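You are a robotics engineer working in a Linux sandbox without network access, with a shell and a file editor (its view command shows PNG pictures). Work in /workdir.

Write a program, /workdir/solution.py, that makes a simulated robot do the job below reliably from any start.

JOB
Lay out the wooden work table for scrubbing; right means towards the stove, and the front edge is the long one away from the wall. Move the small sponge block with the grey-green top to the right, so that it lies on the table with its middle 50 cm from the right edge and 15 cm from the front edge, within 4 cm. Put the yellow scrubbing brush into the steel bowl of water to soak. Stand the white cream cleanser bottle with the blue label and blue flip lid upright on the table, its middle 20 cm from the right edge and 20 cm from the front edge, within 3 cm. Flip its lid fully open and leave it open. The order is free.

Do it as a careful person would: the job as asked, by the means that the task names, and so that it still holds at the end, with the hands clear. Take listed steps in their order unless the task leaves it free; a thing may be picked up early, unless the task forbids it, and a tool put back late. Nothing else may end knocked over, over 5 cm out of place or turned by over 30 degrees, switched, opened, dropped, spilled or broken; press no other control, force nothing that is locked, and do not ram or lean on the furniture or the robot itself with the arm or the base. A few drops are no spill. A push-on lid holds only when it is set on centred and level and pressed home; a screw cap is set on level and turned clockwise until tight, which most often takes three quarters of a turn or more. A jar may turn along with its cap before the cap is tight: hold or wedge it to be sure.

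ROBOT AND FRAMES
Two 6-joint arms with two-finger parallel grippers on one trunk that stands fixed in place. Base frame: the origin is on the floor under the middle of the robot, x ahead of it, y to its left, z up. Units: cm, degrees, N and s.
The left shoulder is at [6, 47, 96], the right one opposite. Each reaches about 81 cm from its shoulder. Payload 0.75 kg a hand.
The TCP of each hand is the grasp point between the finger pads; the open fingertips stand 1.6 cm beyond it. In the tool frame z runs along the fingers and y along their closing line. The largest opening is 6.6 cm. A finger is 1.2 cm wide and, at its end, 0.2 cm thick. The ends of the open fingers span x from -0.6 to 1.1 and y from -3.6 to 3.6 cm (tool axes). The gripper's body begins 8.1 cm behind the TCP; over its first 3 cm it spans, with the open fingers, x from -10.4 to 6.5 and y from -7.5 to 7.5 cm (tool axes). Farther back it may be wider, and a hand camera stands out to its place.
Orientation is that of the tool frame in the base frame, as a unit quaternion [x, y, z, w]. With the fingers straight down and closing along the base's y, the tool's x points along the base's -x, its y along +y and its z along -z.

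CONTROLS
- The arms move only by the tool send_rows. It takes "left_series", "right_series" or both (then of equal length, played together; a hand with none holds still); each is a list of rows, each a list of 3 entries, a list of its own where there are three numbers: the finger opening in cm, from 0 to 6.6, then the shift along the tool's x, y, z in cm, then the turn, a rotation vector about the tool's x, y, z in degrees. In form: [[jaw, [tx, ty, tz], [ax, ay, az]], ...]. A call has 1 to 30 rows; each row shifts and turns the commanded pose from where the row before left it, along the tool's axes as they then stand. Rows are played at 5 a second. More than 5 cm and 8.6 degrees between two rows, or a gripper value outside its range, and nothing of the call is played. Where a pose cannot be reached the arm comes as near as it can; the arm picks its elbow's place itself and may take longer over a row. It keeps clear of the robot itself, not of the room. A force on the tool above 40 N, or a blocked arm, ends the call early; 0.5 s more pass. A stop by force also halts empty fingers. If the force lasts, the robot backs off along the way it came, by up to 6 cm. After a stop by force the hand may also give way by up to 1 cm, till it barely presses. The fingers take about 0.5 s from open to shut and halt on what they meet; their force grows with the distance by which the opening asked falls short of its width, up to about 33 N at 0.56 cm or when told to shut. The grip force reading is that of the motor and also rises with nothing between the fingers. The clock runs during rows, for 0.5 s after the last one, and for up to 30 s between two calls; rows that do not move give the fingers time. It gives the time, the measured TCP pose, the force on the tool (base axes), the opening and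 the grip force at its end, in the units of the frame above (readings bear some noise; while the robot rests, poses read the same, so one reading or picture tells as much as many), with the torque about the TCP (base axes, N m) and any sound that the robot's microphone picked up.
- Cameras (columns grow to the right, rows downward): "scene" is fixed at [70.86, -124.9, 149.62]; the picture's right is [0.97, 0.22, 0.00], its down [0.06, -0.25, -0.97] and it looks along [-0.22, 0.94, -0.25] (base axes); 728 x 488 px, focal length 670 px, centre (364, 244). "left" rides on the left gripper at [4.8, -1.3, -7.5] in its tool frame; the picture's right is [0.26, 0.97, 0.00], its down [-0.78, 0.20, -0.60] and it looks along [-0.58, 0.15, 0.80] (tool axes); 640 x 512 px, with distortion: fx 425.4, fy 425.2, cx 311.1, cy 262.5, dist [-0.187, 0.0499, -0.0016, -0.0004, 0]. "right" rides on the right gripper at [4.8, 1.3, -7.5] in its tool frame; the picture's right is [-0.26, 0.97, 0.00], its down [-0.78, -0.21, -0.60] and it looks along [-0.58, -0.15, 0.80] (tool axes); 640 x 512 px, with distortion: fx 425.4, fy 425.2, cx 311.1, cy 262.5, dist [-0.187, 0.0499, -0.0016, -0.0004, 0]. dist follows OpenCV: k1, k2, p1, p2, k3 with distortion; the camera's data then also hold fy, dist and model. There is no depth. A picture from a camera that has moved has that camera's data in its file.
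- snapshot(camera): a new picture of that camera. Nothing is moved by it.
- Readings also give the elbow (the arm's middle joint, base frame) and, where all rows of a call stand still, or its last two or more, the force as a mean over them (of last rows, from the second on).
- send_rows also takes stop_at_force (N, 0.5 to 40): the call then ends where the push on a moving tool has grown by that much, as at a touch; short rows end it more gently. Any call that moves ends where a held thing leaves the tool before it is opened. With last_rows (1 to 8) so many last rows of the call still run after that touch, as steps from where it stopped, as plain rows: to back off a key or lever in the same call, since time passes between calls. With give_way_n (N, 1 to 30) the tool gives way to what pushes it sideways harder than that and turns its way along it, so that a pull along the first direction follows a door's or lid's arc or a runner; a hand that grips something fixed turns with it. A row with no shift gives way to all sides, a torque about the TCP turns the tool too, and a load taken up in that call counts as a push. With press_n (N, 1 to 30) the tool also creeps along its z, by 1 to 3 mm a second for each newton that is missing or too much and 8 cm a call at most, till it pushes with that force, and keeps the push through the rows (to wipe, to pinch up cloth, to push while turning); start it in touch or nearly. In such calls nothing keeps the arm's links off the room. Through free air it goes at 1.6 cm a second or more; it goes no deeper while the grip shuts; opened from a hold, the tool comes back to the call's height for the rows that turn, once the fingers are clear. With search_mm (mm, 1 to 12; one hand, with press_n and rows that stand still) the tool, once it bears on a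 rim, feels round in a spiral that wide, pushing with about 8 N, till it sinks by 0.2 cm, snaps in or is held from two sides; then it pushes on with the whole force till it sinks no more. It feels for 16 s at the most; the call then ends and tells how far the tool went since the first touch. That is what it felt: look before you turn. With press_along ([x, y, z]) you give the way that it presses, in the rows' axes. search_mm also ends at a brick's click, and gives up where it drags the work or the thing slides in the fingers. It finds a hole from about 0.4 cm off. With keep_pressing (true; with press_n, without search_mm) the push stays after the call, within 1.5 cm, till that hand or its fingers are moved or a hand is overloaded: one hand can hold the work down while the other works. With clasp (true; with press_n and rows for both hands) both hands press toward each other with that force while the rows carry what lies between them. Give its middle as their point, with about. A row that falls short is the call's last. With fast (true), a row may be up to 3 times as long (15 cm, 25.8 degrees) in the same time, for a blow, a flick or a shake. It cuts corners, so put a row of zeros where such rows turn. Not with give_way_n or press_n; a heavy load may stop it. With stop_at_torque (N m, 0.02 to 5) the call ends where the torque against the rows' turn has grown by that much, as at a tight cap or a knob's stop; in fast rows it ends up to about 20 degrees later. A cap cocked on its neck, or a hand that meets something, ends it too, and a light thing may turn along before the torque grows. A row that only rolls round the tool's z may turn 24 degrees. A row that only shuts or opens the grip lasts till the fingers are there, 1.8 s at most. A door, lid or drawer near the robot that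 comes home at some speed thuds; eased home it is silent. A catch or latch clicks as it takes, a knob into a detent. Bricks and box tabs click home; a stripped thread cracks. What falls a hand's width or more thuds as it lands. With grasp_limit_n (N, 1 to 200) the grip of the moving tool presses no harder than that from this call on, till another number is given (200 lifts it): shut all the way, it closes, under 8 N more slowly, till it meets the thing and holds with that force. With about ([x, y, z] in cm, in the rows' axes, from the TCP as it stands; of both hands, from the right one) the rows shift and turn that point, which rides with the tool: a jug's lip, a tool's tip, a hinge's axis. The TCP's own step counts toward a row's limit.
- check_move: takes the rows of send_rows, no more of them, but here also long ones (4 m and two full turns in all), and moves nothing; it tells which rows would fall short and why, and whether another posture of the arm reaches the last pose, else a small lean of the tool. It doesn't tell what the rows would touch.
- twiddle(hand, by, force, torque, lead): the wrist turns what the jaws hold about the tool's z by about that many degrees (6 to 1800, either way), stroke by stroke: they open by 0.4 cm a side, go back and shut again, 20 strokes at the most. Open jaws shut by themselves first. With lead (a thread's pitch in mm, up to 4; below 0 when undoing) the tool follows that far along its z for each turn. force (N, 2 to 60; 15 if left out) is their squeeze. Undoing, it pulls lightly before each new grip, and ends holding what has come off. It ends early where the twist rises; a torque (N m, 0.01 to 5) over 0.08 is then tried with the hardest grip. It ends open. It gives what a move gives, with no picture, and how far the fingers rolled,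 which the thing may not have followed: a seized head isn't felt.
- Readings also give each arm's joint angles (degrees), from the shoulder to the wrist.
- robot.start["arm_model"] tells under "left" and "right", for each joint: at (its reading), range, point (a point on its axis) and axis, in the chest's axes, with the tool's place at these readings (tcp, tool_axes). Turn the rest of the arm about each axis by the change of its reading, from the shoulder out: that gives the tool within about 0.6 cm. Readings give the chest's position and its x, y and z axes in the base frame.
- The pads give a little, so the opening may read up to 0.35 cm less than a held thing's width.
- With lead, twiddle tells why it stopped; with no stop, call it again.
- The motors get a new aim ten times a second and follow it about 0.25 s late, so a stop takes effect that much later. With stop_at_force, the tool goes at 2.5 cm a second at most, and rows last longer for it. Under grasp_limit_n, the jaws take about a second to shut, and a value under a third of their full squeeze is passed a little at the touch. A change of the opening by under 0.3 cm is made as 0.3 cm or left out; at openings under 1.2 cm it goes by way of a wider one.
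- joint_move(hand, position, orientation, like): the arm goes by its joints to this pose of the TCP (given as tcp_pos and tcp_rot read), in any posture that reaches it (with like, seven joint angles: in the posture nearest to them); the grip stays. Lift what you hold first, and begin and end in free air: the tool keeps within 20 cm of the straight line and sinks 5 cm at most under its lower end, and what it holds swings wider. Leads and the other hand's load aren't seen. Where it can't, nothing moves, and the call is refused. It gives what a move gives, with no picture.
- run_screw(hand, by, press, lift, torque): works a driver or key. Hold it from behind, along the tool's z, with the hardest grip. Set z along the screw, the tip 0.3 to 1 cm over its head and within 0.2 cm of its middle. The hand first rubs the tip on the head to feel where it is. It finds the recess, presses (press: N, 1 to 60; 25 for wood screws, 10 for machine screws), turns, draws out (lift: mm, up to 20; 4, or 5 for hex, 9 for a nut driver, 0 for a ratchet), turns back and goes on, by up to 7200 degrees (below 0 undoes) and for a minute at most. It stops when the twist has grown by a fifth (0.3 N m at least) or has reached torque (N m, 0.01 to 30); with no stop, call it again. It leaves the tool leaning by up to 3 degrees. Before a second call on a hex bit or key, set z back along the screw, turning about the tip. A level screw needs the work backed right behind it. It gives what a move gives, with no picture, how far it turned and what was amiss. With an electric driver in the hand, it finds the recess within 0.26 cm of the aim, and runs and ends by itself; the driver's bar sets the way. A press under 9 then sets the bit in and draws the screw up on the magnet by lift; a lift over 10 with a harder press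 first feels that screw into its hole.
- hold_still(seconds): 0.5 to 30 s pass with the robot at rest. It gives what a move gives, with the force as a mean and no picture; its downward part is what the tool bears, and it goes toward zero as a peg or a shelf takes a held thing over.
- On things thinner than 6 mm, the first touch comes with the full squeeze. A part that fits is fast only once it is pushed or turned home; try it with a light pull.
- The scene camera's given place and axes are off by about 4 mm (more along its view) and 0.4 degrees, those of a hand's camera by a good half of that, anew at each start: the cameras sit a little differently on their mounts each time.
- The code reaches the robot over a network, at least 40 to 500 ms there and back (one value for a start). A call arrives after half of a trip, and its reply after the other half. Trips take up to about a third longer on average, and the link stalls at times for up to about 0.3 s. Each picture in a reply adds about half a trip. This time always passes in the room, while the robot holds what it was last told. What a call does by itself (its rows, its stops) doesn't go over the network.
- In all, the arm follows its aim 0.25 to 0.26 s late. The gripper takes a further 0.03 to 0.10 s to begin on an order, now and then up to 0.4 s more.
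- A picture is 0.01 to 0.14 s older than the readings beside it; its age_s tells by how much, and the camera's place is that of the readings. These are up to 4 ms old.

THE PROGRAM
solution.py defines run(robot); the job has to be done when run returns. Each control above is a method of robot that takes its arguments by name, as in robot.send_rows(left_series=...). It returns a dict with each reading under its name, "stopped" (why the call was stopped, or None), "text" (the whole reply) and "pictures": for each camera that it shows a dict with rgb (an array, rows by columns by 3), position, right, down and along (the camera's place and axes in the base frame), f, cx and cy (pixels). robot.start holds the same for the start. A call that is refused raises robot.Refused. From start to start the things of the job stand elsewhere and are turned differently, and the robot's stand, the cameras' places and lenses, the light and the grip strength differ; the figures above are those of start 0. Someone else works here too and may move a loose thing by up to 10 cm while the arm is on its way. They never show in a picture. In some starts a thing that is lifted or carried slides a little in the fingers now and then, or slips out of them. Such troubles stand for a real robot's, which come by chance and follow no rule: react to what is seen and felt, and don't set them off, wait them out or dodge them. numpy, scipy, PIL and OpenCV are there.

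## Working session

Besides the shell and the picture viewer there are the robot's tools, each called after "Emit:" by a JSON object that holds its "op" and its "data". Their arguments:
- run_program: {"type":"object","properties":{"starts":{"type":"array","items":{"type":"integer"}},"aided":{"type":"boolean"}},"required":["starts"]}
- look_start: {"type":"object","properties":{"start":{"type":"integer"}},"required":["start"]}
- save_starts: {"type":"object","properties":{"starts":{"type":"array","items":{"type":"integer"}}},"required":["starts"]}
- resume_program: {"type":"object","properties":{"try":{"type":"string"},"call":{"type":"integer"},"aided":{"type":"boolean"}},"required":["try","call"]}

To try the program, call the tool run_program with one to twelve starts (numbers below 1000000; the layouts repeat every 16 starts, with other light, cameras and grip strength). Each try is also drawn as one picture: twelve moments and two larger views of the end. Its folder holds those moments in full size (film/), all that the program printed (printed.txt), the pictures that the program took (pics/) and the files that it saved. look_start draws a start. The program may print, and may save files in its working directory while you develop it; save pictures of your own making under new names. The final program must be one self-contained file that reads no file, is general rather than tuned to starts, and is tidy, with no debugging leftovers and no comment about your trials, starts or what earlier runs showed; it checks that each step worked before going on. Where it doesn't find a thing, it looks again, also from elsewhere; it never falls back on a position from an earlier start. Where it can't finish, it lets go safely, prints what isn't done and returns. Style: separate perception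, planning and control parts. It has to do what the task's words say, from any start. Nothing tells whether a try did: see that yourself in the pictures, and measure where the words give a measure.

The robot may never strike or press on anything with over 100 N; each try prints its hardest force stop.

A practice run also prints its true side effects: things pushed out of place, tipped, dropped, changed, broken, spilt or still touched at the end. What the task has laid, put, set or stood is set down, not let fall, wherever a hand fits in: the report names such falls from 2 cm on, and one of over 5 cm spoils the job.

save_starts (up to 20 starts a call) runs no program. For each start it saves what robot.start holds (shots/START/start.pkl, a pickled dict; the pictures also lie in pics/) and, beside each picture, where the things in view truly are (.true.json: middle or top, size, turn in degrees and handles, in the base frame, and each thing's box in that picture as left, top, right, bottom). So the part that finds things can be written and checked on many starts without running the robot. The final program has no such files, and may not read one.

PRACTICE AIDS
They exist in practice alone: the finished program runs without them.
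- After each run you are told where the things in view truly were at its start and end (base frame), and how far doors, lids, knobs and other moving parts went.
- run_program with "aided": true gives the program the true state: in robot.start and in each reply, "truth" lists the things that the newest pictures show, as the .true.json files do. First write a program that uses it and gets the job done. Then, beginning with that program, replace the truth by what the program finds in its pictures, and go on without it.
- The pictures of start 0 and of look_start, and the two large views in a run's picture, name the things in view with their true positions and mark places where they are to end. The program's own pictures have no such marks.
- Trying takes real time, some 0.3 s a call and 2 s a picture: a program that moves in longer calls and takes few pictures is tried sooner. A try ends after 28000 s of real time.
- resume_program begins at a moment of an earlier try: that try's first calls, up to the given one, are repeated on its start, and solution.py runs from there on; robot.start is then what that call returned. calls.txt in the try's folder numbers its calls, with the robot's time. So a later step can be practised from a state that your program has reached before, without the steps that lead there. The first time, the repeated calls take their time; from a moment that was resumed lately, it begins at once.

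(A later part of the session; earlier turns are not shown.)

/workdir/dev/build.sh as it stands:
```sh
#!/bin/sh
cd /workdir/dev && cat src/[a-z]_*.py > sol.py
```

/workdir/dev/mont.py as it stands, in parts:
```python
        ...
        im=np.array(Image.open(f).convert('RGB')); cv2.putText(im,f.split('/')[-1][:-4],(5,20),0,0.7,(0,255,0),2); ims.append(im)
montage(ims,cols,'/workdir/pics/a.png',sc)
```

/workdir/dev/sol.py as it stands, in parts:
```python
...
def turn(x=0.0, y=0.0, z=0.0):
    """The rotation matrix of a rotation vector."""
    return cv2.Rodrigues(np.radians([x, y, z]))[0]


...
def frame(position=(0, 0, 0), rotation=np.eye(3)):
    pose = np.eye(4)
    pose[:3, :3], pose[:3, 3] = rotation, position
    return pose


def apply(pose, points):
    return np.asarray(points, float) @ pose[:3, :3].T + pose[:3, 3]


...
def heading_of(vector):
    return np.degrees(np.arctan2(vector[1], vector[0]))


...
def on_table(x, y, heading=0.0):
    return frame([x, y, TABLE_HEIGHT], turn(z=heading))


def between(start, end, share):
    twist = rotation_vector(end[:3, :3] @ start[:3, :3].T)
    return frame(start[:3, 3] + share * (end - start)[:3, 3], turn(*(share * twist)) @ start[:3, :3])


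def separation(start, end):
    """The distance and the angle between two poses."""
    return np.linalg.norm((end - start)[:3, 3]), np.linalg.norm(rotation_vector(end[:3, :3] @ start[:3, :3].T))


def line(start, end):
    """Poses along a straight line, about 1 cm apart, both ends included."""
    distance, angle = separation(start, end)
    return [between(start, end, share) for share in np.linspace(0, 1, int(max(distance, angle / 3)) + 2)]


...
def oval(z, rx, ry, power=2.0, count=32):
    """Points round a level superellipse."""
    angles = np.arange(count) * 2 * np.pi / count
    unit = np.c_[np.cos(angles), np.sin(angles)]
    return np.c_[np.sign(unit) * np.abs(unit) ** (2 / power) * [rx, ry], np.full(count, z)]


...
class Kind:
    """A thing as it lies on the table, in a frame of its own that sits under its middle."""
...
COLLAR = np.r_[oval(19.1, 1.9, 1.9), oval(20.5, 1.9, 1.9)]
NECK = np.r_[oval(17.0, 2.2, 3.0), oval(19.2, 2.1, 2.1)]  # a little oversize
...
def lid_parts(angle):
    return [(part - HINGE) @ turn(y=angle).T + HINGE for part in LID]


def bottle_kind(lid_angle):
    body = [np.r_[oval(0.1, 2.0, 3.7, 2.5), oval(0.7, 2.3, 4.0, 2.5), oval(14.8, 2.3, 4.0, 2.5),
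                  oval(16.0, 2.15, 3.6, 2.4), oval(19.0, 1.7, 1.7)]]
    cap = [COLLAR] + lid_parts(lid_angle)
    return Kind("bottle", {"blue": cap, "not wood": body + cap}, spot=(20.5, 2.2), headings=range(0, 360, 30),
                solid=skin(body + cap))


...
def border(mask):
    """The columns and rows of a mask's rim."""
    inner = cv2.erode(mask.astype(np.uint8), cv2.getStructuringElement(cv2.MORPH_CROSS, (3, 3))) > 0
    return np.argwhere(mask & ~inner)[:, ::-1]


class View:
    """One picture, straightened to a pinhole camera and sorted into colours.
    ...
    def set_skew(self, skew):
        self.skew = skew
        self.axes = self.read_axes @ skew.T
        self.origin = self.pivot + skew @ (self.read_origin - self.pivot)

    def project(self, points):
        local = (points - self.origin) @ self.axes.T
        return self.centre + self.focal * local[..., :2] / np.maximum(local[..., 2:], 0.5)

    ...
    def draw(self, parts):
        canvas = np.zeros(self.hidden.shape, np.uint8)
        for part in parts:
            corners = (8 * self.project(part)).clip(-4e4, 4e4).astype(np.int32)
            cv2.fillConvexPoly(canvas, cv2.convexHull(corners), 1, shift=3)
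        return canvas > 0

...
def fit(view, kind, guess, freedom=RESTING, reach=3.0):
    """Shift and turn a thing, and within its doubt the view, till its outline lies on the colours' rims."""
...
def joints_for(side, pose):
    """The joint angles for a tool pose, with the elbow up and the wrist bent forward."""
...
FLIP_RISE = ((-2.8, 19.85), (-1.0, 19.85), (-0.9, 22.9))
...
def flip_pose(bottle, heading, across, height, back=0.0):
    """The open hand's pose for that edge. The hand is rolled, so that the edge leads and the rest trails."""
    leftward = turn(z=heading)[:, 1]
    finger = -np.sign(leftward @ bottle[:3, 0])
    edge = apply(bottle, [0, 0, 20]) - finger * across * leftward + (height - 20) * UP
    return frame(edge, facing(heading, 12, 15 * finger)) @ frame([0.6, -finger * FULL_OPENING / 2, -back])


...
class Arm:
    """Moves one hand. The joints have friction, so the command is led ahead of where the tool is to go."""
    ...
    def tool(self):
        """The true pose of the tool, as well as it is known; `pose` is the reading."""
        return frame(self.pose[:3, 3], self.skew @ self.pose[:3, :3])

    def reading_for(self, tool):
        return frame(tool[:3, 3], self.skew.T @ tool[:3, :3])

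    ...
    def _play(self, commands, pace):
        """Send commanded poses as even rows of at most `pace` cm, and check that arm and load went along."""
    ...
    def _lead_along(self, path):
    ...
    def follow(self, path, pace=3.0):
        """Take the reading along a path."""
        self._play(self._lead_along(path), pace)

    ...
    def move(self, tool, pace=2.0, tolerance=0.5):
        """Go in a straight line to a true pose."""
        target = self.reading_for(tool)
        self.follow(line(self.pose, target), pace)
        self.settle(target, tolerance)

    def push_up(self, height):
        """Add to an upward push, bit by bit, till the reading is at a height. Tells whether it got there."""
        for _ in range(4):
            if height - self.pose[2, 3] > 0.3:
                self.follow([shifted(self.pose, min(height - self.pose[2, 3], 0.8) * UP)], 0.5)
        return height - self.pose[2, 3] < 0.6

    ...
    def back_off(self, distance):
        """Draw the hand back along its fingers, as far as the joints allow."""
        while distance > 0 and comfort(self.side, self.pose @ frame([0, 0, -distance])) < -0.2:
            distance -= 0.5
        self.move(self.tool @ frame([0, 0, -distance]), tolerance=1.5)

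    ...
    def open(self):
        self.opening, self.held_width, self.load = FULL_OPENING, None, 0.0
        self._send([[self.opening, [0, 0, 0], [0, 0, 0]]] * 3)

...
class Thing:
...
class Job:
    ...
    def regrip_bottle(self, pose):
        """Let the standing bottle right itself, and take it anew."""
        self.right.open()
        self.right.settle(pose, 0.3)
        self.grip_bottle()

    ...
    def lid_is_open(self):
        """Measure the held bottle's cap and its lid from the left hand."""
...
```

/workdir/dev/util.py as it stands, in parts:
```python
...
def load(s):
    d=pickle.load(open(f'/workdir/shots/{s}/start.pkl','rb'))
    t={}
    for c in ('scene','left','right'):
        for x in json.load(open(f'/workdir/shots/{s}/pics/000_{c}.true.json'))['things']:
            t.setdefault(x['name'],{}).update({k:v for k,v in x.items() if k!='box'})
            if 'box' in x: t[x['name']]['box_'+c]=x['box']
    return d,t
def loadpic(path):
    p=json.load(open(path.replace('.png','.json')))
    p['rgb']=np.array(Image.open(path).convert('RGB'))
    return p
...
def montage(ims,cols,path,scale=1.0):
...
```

```bash
cd /workdir/dev; cat > xflip.py <<'EOF'

# ---- practice only: the flip in steps, with pictures ----
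np.set_printoptions(precision=2, suppress=True, linewidth=200)
def _tr(rep):
    t = {x['name']: x for x in rep.get('truth', [])}
    b, l = t.get('cream cleanser', {}), t.get('cream cleanser flip lid', {})
    return f"bottle {b.get('centre')} tilt {b.get('tilt')} lid {l.get('now')}"
def make_job(robot, heading=8):
    j = Job.__new__(Job)
    j.left, j.right = Arm(robot, 'left'), Arm(robot, 'right'); j.arms = {'left': j.left, 'right': j.right}
    j.bottle = Thing('right', bottle_kind(0)); j.things = (j.bottle,); j.tints = {}; j.lid_open = False
    j.troubles = (Trouble, robot.Refused)
    j.right.opening, j.right.held_width, j.right.grip_height = 0.0, j.right.width, j.right.pose[2, 3]
    j.bottle.pose = on_table(*j.right.pose[:2, 3], heading)
    return j
def run(robot):
    j = make_job(robot); arm = j.left
    def at(across, height, back=0.0): return flip_pose(j.bottle.pose, heading, across, height, back)
    def show(tag):
        rep = robot.snapshot(camera='left'); 
        finger = -np.sign(turn(z=heading)[:, 1] @ j.bottle.pose[:3, 0])
        edge = apply(np.linalg.inv(j.bottle.pose) @ arm.tool, [-0.6, finger * 3.3, 0])
        print(tag, 'edge', edge, 'F', rep.get('left_ft_force'), _tr(rep))
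    opposite = heading_of(j.right.tool[:3, 2]) - 180
    heading = np.clip(-85, opposite - 18, opposite + 18)
    rise = np.array(FLIP_RISE)
    j.lid_is_open(); arm.move(at(*rise[0], 4.5), 1.5, 0.4); j.lid_is_open()
    arm.move(at(*rise[0]), 1.0, 0.3); show('start')
    for a, h in ((-2.0, 19.85), (-1.0, 19.85), (-1.0, 20.3), (-1, 20.7), (-1, 21.1), (-0.95, 21.6), (-0.9, 22.2), (-0.9, 22.9)):
        arm.follow(line(arm.pose, arm.reading_for(at(a, h))), 0.5); show((a, h))
EOF
./build.sh; cat sol.py xflip.py > ../solution.py
```

```text
(no output)
```

Emit:
{"op": "resume_program", "data": {"try": "047_start57", "call": 91, "aided": true}}

```text
start 57: the program ran to its end; ended at 220 s after 26 calls; force stops 0; side effects: cream is still touched; picture: runs/048_start57/film.png
truly, at the start (base frame, cm): white scrub sponge middle [41.0, 48.5, 91.4]; scrubbing brush middle [31.1, -24.3, 94.2], turned 5.0 degrees; steel mixing bowl middle [62.2, 27.7, 95.0], turned 3.0 degrees; cream cleanser middle [46.8, -1.4, 100.3], turned -90.0 degrees; cream cleanser flip lid middle [46.8, -1.4, 111.0], turned to -0.0 degrees (shut 0.0, open 150.0)
truly, at the end (base frame, cm): white scrub sponge middle [41.0, 48.5, 91.4]; work table top [61.0, 23.5, 90.0], turned -90.0 degrees; scrubbing brush middle [62.1, 27.8, 97.6], turned -23.0 degrees; steel mixing bowl middle [62.2, 27.7, 95.0], turned 3.0 degrees; cream cleanser middle [45.5, -3.5, 100.3], turned -82.0 degrees; cream cleanser flip lid middle [46.5, -3.2, 112.4], turned to 47.6 degrees (shut 0.0, open 150.0); blue microfiber cloth middle [67.7, -15.9, 90.6], its own corners [[61.2, -33.3, 90.3], [62.5, -33.2, 91.0], [58.1, -1.3, 90.9], [57.9, -1.2, 90.3]], 52% lying open; cooktop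 spray trigger middle [81.9, -26.2, 111.1], turned to -0.0 degrees (shut 0.0, open 24.0)
truly, parts that move: cream cleanser flip lid turns from 0 (shut) to 150 (open) degrees: -0 at the start, -0 to 47.6 on the way, 47.6 at the end; cooktop spray trigger turns from 0 (shut) to 24 (open) degrees: -0 at the start, -0 to -0 on the way, -0 at the end; kitchen cleaner spray bottle trigger turns from 0 (shut) to 20 (open) degrees: -0 at the start, -0 to -0 on the way, -0 at the end
start edge [-2.82  0.35 19.65] F None bottle [45.3, -3.4, 100.3] tilt 1 lid -0.0
(-2.0, 19.85) edge [-2.26  0.11 19.16] F None bottle [45.4, -3.4, 100.3] tilt 0 lid -0.0
(-1.0, 19.85) edge [-1.53 -0.16 19.03] F None bottle [45.6, -3.5, 100.3] tilt 1 lid -0.0
(-1.0, 20.3) edge [-1.32 -0.21 19.26] F None bottle [45.7, -3.6, 100.3] tilt 1 lid 0.6
(-1, 20.7) edge [-1.19 -0.14 19.31] F None bottle [45.8, -3.6, 100.3] tilt 2 lid 0.6
(-1, 21.1) edge [-0.84  0.05 19.84] F None bottle [45.9, -3.7, 100.3] tilt 3 lid 3.6
(-0.95, 21.6) edge [-0.29  1.09 24.09] F None bottle [45.5, -3.5, 100.3] tilt 2 lid 47.6
(-0.9, 22.2) edge [-0.78  0.13 21.85] F None bottle [45.5, -3.5, 100.3] tilt 1 lid 47.6
(-0.9, 22.9) edge [-1.11  0.01 22.48] F None bottle [45.5, -3.5, 100.3] tilt 1 lid 47.6
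```

```bash
cd /workdir/dev; python - <<'EOF'
s=open('xflip.py').read()
i=s.index("    for a, h in ((-2.0")
s=s[:i]+'''    poses = [arm.reading_for(at(*p)) for p in rise]
    path = [pose for a, b in zip(poses, poses[1:]) for pose in line(a, b)]
    cmds = arm._lead_along(path)
    print('cmd0', apply(np.linalg.inv(j.bottle.pose) @ arm.command, [-0.6, -3.3, 0]), joints_for('left', arm.command) - joints_for('left', arm.pose))
    prev = arm.command
    for c, p in zip(cmds, path):
        for sh in (0.5, 1.0):
            cc = between(prev, c, sh)
            if separation(arm.command, cc)[0] < 0.02: continue
            arm._play([cc], 0.5)
            show(f"cmd {apply(np.linalg.inv(j.bottle.pose) @ cc, [-0.6, -3.3, 0])} dq {joints_for('left', cc) - joints_for('left', arm.pose)}")
        prev = c
'''
open('xflip2.py','w').write(s)
EOF
cat sol.py xflip2.py > ../solution.py
```

```text
(no output)
```

Emit:
{"op": "resume_program", "data": {"try": "047_start57", "call": 91, "aided": true}}

```text
start 57: the program ran to its end; ended at 227 s after 40 calls; force stops 0; side effects: cream is still touched; picture: runs/049_start57/film.png
truly, at the start (base frame, cm): white scrub sponge middle [41.0, 48.5, 91.4]; scrubbing brush middle [31.1, -24.3, 94.2], turned 5.0 degrees; steel mixing bowl middle [62.2, 27.7, 95.0], turned 3.0 degrees; cream cleanser middle [46.8, -1.4, 100.3], turned -90.0 degrees; cream cleanser flip lid middle [46.8, -1.4, 111.0], turned to -0.0 degrees (shut 0.0, open 150.0)
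truly, at the end (base frame, cm): white scrub sponge middle [41.0, 48.5, 91.4]; work table top [61.0, 23.5, 90.0], turned -90.0 degrees; scrubbing brush middle [62.1, 27.8, 97.6], turned -23.0 degrees; steel mixing bowl middle [62.2, 27.7, 95.0], turned 3.0 degrees; cream cleanser middle [45.5, -3.4, 100.3], turned -83.0 degrees; cream cleanser flip lid middle [46.2, -3.3, 112.3], turned to 40.3 degrees (shut 0.0, open 150.0); blue microfiber cloth middle [67.7, -15.9, 90.6], its own corners [[61.2, -33.3, 90.3], [62.5, -33.2, 91.0], [58.1, -1.3, 90.9], [57.9, -1.2, 90.3]], 52% lying open; cooktop spray trigger middle [81.9, -26.2, 111.1], turned to -0.0 degrees (shut 0.0, open 24.0)
truly, parts that move: cream cleanser flip lid turns from 0 (shut) to 150 (open) degrees: -0 at the start, -0 to 40.3 on the way, 40.3 at the end; cooktop spray trigger turns from 0 (shut) to 24 (open) degrees: -0 at the start, -0 to -0 on the way, -0 at the end
start edge [-2.79  0.4  20.26] F None bottle [45.3, -3.4, 100.3] tilt 1 lid -0.0
cmd0 [-2.79  0.51 21.88] [ 0.09 -0.86 -0.91 -0.29  0.08 -0.34]
cmd [-2.82  0.35 20.6 ] dq [-0.14 -0.26 -0.34  0.15  0.01 -0.54] edge [-2.66  0.39 20.14] F None bottle [45.3, -3.4, 100.3] tilt 1 lid -0.0
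cmd [-2.86  0.18 19.31] dq [-0.21 -0.35  0.1  -0.23 -0.37 -0.33] edge [-2.71  0.24 19.  ] F None bottle [45.3, -3.4, 100.3] tilt 1 lid -0.0
cmd [-2.27  0.2  19.59] dq [ 0.16 -0.34 -0.84 -0.29  0.34  0.14] edge [-2.34  0.16 18.59] F None bottle [45.3, -3.4, 100.3] tilt 1 lid -0.0
cmd [-1.68  0.23 19.87] dq [ 0.36 -0.16 -1.1  -0.23  0.57 -0.04] edge [-1.94  0.12 18.87] F None bottle [45.4, -3.4, 100.3] tilt 1 lid -0.0
cmd [-1.23  0.18 19.87] dq [ 0.56 -0.29 -0.92 -0.19  0.23 -0.53] edge [-1.77 -0.03 18.86] F None bottle [45.4, -3.4, 100.3] tilt 0 lid -0.0
cmd [-0.79  0.14 19.87] dq [ 0.82 -0.32 -0.79 -0.23  0.14 -0.52] edge [-1.6  -0.22 18.91] F None bottle [45.6, -3.5, 100.3] tilt 1 lid -0.0
cmd [-0.95  0.35 21.34] dq [ 0.8  -1.56 -0.75 -0.66 -0.02 -0.28] edge [-1.59 -0.21 18.96] F None bottle [45.6, -3.5, 100.3] tilt 1 lid -0.0
cmd [-1.12  0.56 22.81] dq [ 0.79 -2.66 -0.99 -0.67 -0.12 -0.52] edge [-1.6  -0.2  19.07] F None bottle [45.6, -3.5, 100.3] tilt 1 lid 0.2
cmd [-1.16  0.62 23.42] dq [ 0.74 -2.96 -0.73 -1.57 -0.31 -0.5 ] edge [-1.56 -0.15 19.29] F None bottle [45.6, -3.5, 100.3] tilt 1 lid 2.4
cmd [-1.2   0.68 24.04] dq [ 0.76 -3.2  -1.04 -1.35 -0.14 -0.49] edge [-1.52 -0.17 19.48] F None bottle [45.6, -3.5, 100.3] tilt 1 lid 5.0
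cmd [-1.2   0.69 24.42] dq [ 0.64 -3.05 -0.84 -0.89 -0.05  0.1 ] edge [-1.34 -0.17 20.33] F None bottle [45.6, -3.5, 100.3] tilt 0 lid 18.6
cmd [-1.2   0.71 24.8 ] dq [ 0.61 -2.91 -0.99 -0.55  0.1   0.07] edge [-1.27 -0.15 20.86] F None bottle [45.5, -3.5, 100.3] tilt 0 lid 25.3
cmd [-1.19  0.72 25.18] dq [ 0.57 -2.81 -1.13 -0.54  0.16  0.15] edge [-1.22 -0.11 21.25] F None bottle [45.5, -3.4, 100.3] tilt 0 lid 31.8
cmd [-1.19  0.73 25.56] dq [ 0.26 -2.73 -0.89 -0.61  0.27  0.41] edge [-0.83  0.01 21.88] F None bottle [45.5, -3.4, 100.3] tilt 0 lid 40.2
```

```bash
cd /workdir/dev; ls ../runs/049_start57/pics/*.png | tr '\n' ' '; python - <<'EOF'
from util import *
import glob
fs=[f for f in sorted(glob.glob('/workdir/runs/049_start57/pics/*left.png')) if '000_' not in f]
ims=[]
for k,f in enumerate(fs[1:13]):
    im=np.array(Image.open(f).convert('RGB'))[60:400,60:460].copy(); cv2.putText(im,f.split('/')[-1][:3],(5,20),0,0.7,(0,255,0),2); ims.append(im)
montage(ims,4,'/workdir/pics/a.png',1.1)
EOF
```

```text
../runs/049_start57/pics/114_left.png ../runs/049_start57/pics/119_left.png ../runs/049_start57/pics/126_left.png ../runs/049_start57/pics/128_left.png ../runs/049_start57/pics/130_left.png ../runs/049_start57/pics/132_left.png ../runs/049_start57/pics/134_left.png ../runs/049_start57/pics/136_left.png ../runs/049_start57/pics/139_left.png ../runs/049_start57/pics/141_left.png ../runs/049_start57/pics/143_left.png ../runs/049_start57/pics/145_left.png ../runs/049_start57/pics/147_left.png ../runs/049_start57/pics/149_left.png ../runs/049_start57/pics/151_left.png ../runs/049_start57/pics/153_left.png ../runs/049_start57/pics/155_left.png 
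```

View /workdir/pics/a.png

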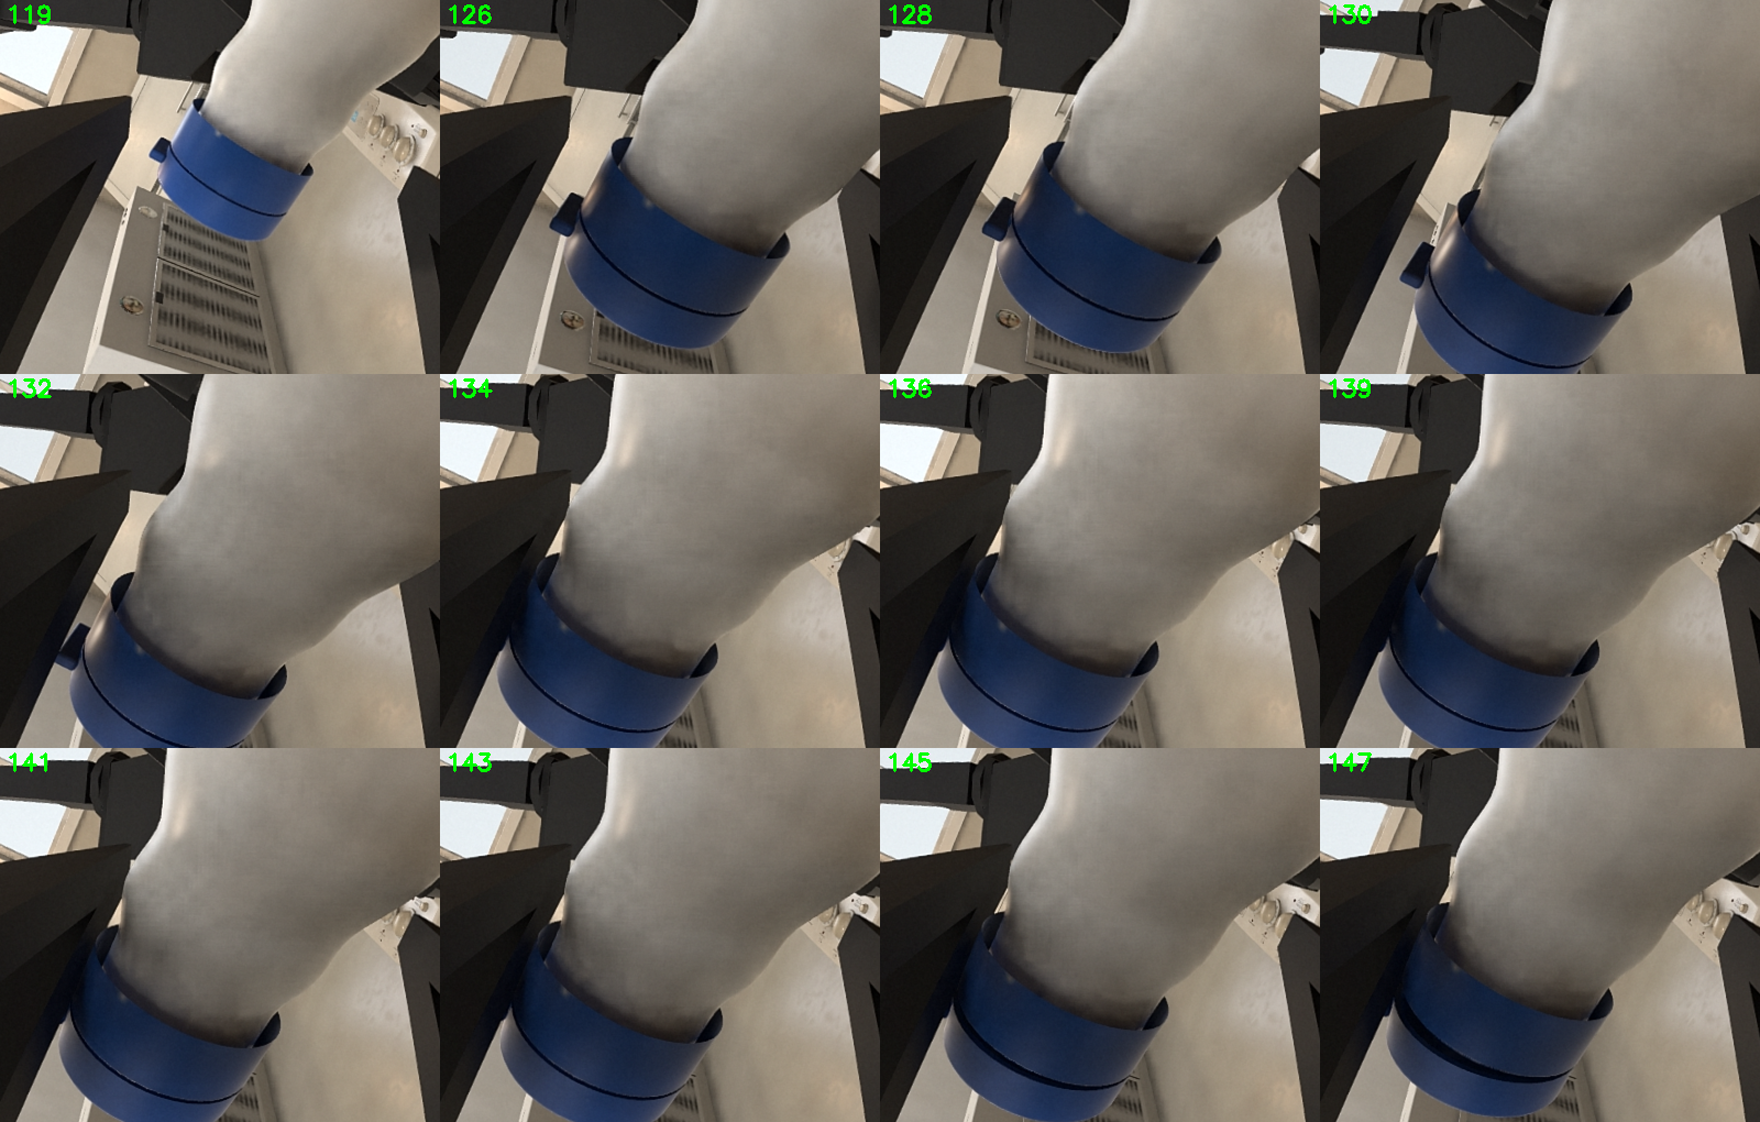

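```bash
cd /workdir/dev; cat > t34.py <<'EOF'
import sys,glob
from util import *
from sol import *
np.set_printoptions(precision=2, suppress=True, linewidth=200)
def tool_of(p, side='left'):
    sg = -1 if side=='left' else 1
    C=np.array([[0.26*-sg,0.97,0],[-0.78,0.20*-sg,-0.60],[-0.58,0.15*-sg,0.80]]); u,_,v=np.linalg.svd(C); C=u@v
    A=np.array([p['right'],p['down'],p['along']]); R=A.T@C
    return frame(np.array(p['position'])-R@[4.8,1.3*sg,-7.5],R)
if __name__=='__main__':
    fs=[f for f in sorted(glob.glob(f'/workdir/runs/{sys.argv[1]}/pics/*left.png')) if '000_' not in f]
    guess=on_table(45.0,-3.8,8); ims=[]; skew=np.eye(3)
    for f in fs:
        p=loadpic(f); T=tool_of(p); v=View(p,None,T); v.set_skew(skew); v.doubt=1.0
        cap=Kind("cap", {"blue": [COLLAR] + lid_parts(0)}, covers=(NECK,))
        s=fit(v,cap,guess,(2,2,1,1.5,1.5,0.5),2.0); s=fit(v,cap,s.pose,(2,2,1,1.5,1.5,0.5),1.0)
        c=frame(apply(s.pose,[0,0,20]),turn(z=8))@frame([0,0,-20]); guess=c; 
        Tt=frame(T[:3,3],s.skew@T[:3,:3])
        print(f[-12:],'cap',c[:3,3],'edge',apply(np.linalg.inv(c)@Tt,[-0.6,-3.3,0]),'tip',apply(np.linalg.inv(c)@Tt,[-0.6,-3.3,1.6]))
        v.set_skew(s.skew); im=v.rgb.copy(); b=border(v.draw([apply(s.pose,q) for q in cap.layers['blue']])); im[b[:,1],b[:,0]]=(255,0,0)
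        for z in np.arange(-3,1.7,0.4):
            for x,col in ((-0.6,(0,255,0)),(1.1,(255,255,0))):
                u=v.project(apply(Tt,[x,-3.3,z])); cv2.circle(im,tuple(u.astype(int)),2,col,-1)
        ims.append(np.clip((im[100:520,60:540]/255.)**0.6*255,0,255).astype(np.uint8))
    montage(ims[1:13],4,'/workdir/pics/a.png',1.0)
EOF
python t34.py 049_start57
```

```text
114_left.png cap [44.8  -4.06 89.65] edge [-1.8   9.64 21.54] tip [-1.89  8.08 21.2 ]
119_left.png cap [44.8  -4.33 89.89] edge [-2.62  4.84 20.25] tip [-2.73  3.28 19.91]
126_left.png cap [45.03 -5.08 90.6 ] edge [-2.93  0.99 19.64] tip [-3.04 -0.57 19.28]
128_left.png cap [45.05 -5.1  90.65] edge [-2.84  1.   19.43] tip [-2.93 -0.56 19.07]
130_left.png cap [45.12 -5.22 90.87] edge [-2.91  0.98 18.08] tip [-3.02 -0.57 17.69]
132_left.png cap [45.14 -5.32 90.99] edge [-2.54  1.02 17.56] tip [-2.63 -0.53 17.15]
134_left.png cap [45.06 -5.07 90.7 ] edge [-2.06  0.8  18.12] tip [-2.17 -0.75 17.74]
136_left.png cap [45.18 -5.23 90.7 ] edge [-2.03  0.78 18.16] tip [-2.15 -0.76 17.77]
139_left.png cap [45.42 -5.46 90.81] edge [-2.04  0.88 18.08] tip [-2.17 -0.67 17.69]
141_left.png cap [45.31 -5.3  90.62] edge [-1.97  0.7  18.31] tip [-2.1  -0.84 17.91]
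143_left.png cap [45.47 -5.56 90.85] edge [-2.06  1.01 18.17] tip [-2.19 -0.53 17.76]
145_left.png cap [45.99 -7.06 92.21] edge [-2.38  2.62 17.01] tip [-2.52  1.08 16.6 ]
147_left.png cap [46.16 -7.2  92.33] edge [-2.44  2.77 17.13] tip [-2.57  1.23 16.72]
149_left.png cap [45.64 -6.04 91.82] edge [-1.93  1.59 18.52] tip [-2.05  0.04 18.11]
151_left.png cap [45.57 -5.86 91.86] edge [-1.84  1.39 18.94] tip [-1.95 -0.15 18.55]
153_left.png cap [45.55 -5.37 91.71] edge [-1.79  0.95 19.53] tip [-1.9  -0.6  19.14]
155_left.png cap [44.98 -4.08 91.05] edge [-0.99 -0.24 20.8 ] tip [-1.09 -1.79 20.41]
```

View /workdir/pics/a.png

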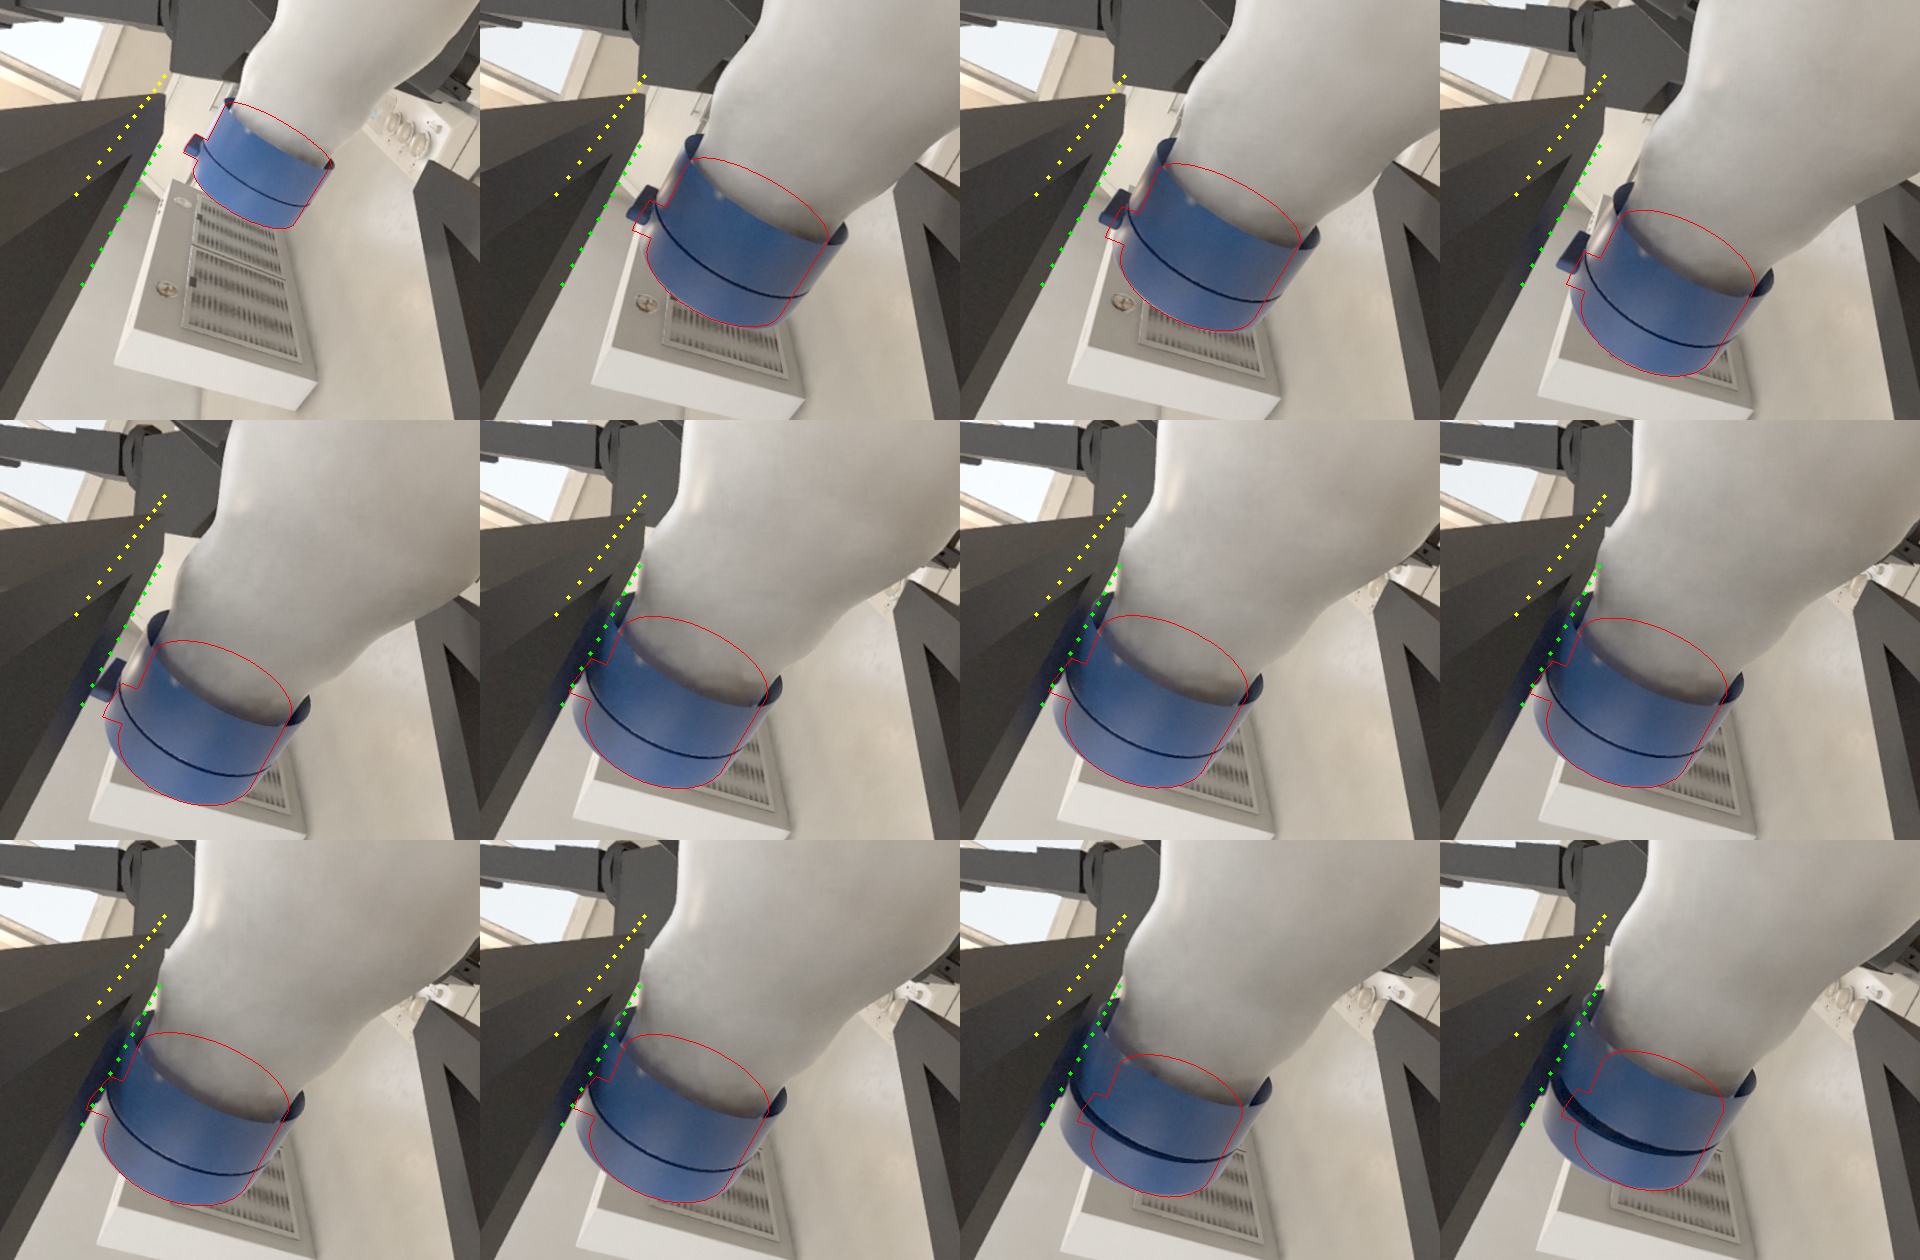

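```bash
cd /workdir/dev; python - <<'EOF'
from t34 import *
import json
print([t for t in json.load(open('/workdir/shots/9/pics/000_scene.true.json'))['things'] if 'cream' in t['name']])
ims=[]
for n in ('119','126','141'):
    p=loadpic(f'/workdir/runs/049_start57/pics/{n}_left.png'); T=tool_of(p); v=View(p,None,T)
    logs=np.log(cv2.GaussianBlur(v.rgb.astype(np.float32),(0,0),0.9)+3); cool=logs[...,2]-logs[...,1]+0.42
    x0,y0=(220,170) if n=='119' else (180,220) if n=='126' else (130,290); w=280
    im=np.clip((v.rgb/255.)**0.55*255,0,255).astype(np.uint8); b=border(v.masks['blue']); im2=im.copy(); im2[b[:,1],b[:,0]]=(0,255,0)
    c=cv2.applyColorMap(np.clip((cool-0.2)*200,0,255).astype(np.uint8),cv2.COLORMAP_JET)[...,::-1]
    ims+=[cv2.resize(a[y0:y0+240,x0:x0+w],None,fx=2,fy=2,interpolation=cv2.INTER_CUBIC) for a in (im,im2,c)]
montage(ims,3,'/workdir/pics/a.png',1.0)
EOF
```

```text
[{'name': 'cream cleanser', 'centre': [46.8, -1.4, 100.3], 'size': [8.0, 4.6, 20.5], 'yaw': -90.0, 'tilt': 0, 'foot_top_z': [90.0, 110.5], 'box': [291, 196, 316, 288]}, {'name': 'cream cleanser flip lid', 'centre': [46.8, -1.4, 111.0], 'handles': [[44.6, -1.4, 110.7]], 'moves': 'turns', 'axis': [0.0, 1.0, 0.0], 'pivot': [48.8, -1.4, 110.7], 'now': -0.0, 'shut_open': [0.0, 150.0], 'box': [291, 188, 312, 199]}]
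```

View /workdir/pics/a.png

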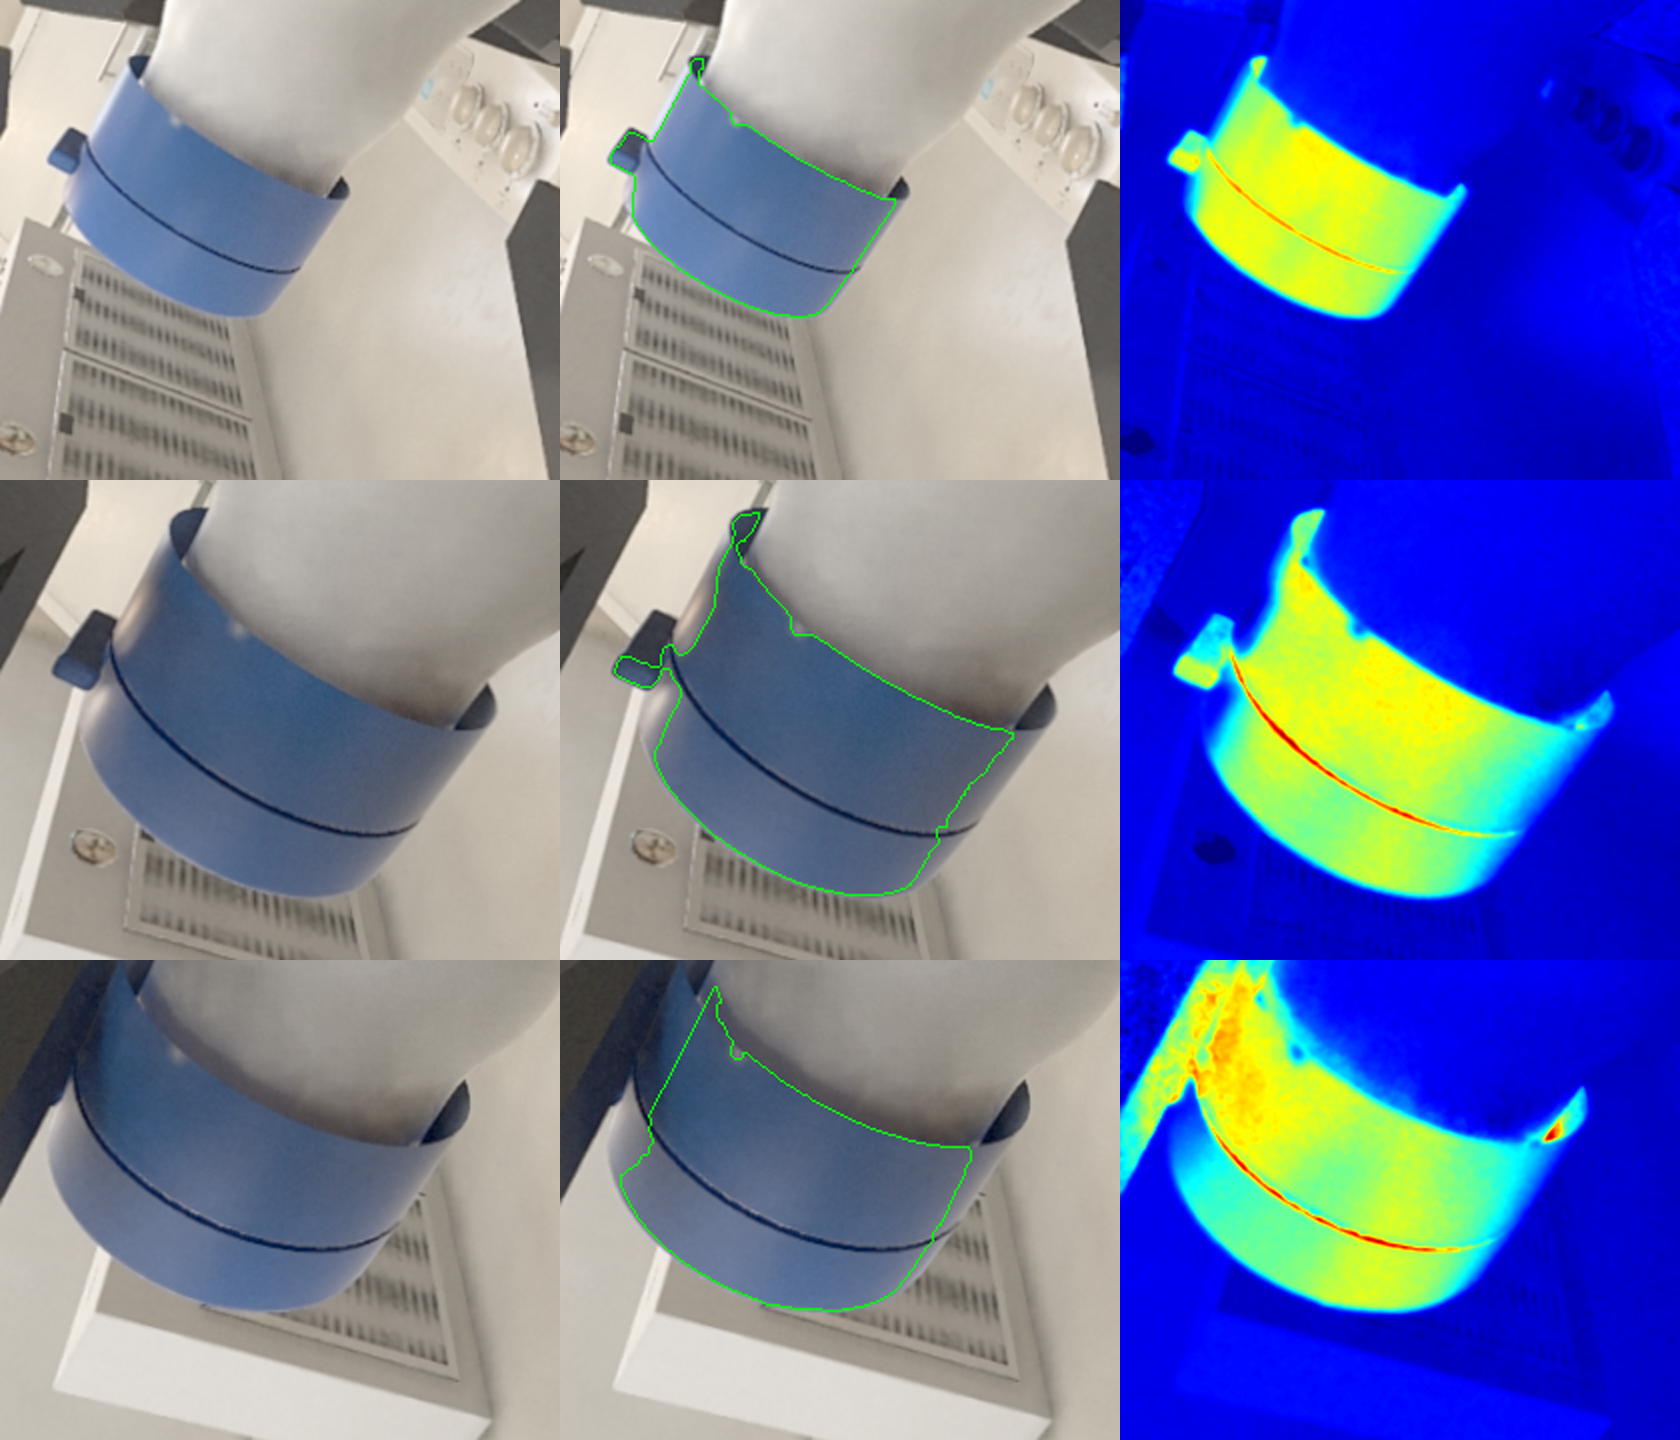

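```bash
cd /workdir/dev; cat > t35.py <<'EOF'
from t34 import *
D={'141':((130,290,960),[(76,1075),(80,1110),(100,1145),(140,1185),(200,1222),(260,1243),(320,1249),(370,1244),(405,1228)],
 [(49,1165),(60,1205),(100,1250),(160,1287),(220,1306),(270,1310),(330,1298),(355,1283)],
 [(135,998),(170,1045),(230,1092),(300,1127),(380,1144),(430,1143),(465,1125),(469,1100)]),
 '126':((180,220,480),[(110,648),(120,685),(160,735),(220,781),(290,815),(360,833),(400,831),(418,823)],
 [(82,745),(95,785),(140,828),(200,866),(270,891),(320,897),(360,888)],
 [(185,513),(169,530),(183,565),(240,625),(320,682),(400,718),(460,730),(490,722),(495,705)]),
 '119':((220,170,0),[(87,148),(100,172),(140,210),(200,248),(260,269),(285,272),(300,268)],
 [(64,205),(75,235),(120,273),(180,304),(235,317),(262,313)],
 [(140,56),(129,63),(143,90),(190,127),(250,165),(310,193),(340,198),(349,187)])}
for r in (1.9,2.0):
  for n,((x0,y0,oy),*curves) in D.items():
    p=loadpic(f'/workdir/runs/049_start57/pics/{n}_left.png'); T=tool_of(p); v=View(p,None,T)
    cs=[(np.array(c)-[0,oy])/2+[x0,y0] for c in curves]
    def res(x):
        P=frame(x[:3],turn(x[3],x[4],0)); out=[]
        for c,z in zip(cs,(0,x[5],x[6])):
            u=v.project(apply(P,oval(z,r,r,count=1500))); out+=list(cKDTree(u).query(c)[0])
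        return np.array(out)
    s=least_squares(res,[45,-4,110.3,0,0,0.9,-1.4],diff_step=None,x_scale=[1,1,1,5,5,1,1],jac='3-point')
    s=__import__('scipy.optimize').optimize.minimize(lambda x:(res(x)**2).sum(),s.x,method='Powell'); x=s.x
    P=frame(x[:3],turn(x[3],x[4],0)@turn(z=8))@frame([0,0,-20.5])
    print(r,n,'rms',np.sqrt((res(x)**2).mean()).round(2),x,'edge',apply(np.linalg.inv(P)@T,[-0.6,-3.3,0]),'tip',apply(np.linalg.inv(P)@T,[-0.6,-3.3,1.6]))
EOF
python t35.py
```

```text
1.9 141 rms 1.19 [ 45.07  -4.19 110.12   2.08  -0.62   0.83  -1.3 ] edge [-1.89 -0.47 19.37] tip [-2.02 -2.03 19.03]
1.9 126 rms 0.91 [ 44.63  -3.89 110.19   0.94  -2.39   0.87  -1.3 ] edge [-2.69 -0.24 20.66] tip [-2.81 -1.8  20.33]
1.9 119 rms 0.74 [ 44.66  -3.83 110.14   1.91  -1.65   0.92  -1.35] edge [-2.56  4.32 20.45] tip [-2.67  2.75 20.16]
2.0 141 rms 1.18 [ 45.14  -4.59 110.35   2.34  -0.73   0.88  -1.37] edge [-1.92 -0.08 19.14] tip [-2.05 -1.63 18.8 ]
2.0 126 rms 0.91 [ 44.77  -4.31 110.39   0.92  -2.29   0.91  -1.37] edge [-2.78  0.18 20.45] tip [-2.9  -1.38 20.12]
2.0 119 rms 0.74 [ 44.83  -4.49 110.35   1.92  -1.68   0.97  -1.43] edge [-2.64  4.99 20.23] tip [-2.75  3.43 19.93]
```

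```bash
cd /workdir/dev; python - <<'EOF'
s=open('xflip.py').read()
i=s.index("def run(robot)")
s=s[:i]+'''def run(robot):
    j = make_job(robot, HEAD); arm = j.left; upright = j.right.pose
    def at(across, height, back=0.0): return flip_pose(j.bottle.pose, heading, across, height, back)
    def edge():
        finger = -np.sign(turn(z=heading)[:, 1] @ j.bottle.pose[:3, 0])
        return apply(np.linalg.inv(j.bottle.pose) @ arm.tool, [-0.6, finger * 3.3, 0])
    last = [None]
    real = robot.snapshot
    def state():
        rep = robot.snapshot(camera='left'); t = {x['name']: x for x in rep.get('truth', [])}
        return _tr(rep), t.get('cream cleanser flip lid', {}).get('now', 0)
    opposite = heading_of(j.right.tool[:3, 2]) - 180
    heading = np.clip(-85, opposite - 18, opposite + 18)
    j.lid_is_open()
    for h in HEIGHTS:
        arm.move(at(-2.8, 19.85, 4.5), 1.5, 0.4); j.lid_is_open()
        arm.move(at(-2.9, h), 1.0, 0.3); e0 = edge()
        arm.move(at(-2.45, h), 0.5, 0.2); e1 = edge()
        arm.follow(line(arm.pose, arm.reading_for(at(-1.0, h))), 0.5); e2 = edge()
        top = arm.reading_for(at(-0.9, 22.9))
        arm.follow(line(arm.reading_for(at(-1.0, h)), top), 0.5); e3 = edge(); ok = arm.push_up(top[2, 3]); text, lid = state()
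        print(h, 'start', e0, 'near', e1, 'lean', e2, 'risen', e3, ok, edge(), text)
        if lid > 10: break
        arm.move(at(-3.2, edge()[2]), 1.0, 1.0); arm.back_off(6); j.regrip_bottle(upright)
'''
open('xflip3.py','w').write(s)
EOF
(cat sol.py xflip3.py; echo "HEAD=8; HEIGHTS=np.arange(20.6,18,-0.25)") > ../solution.py
```

```text
(no output)
```

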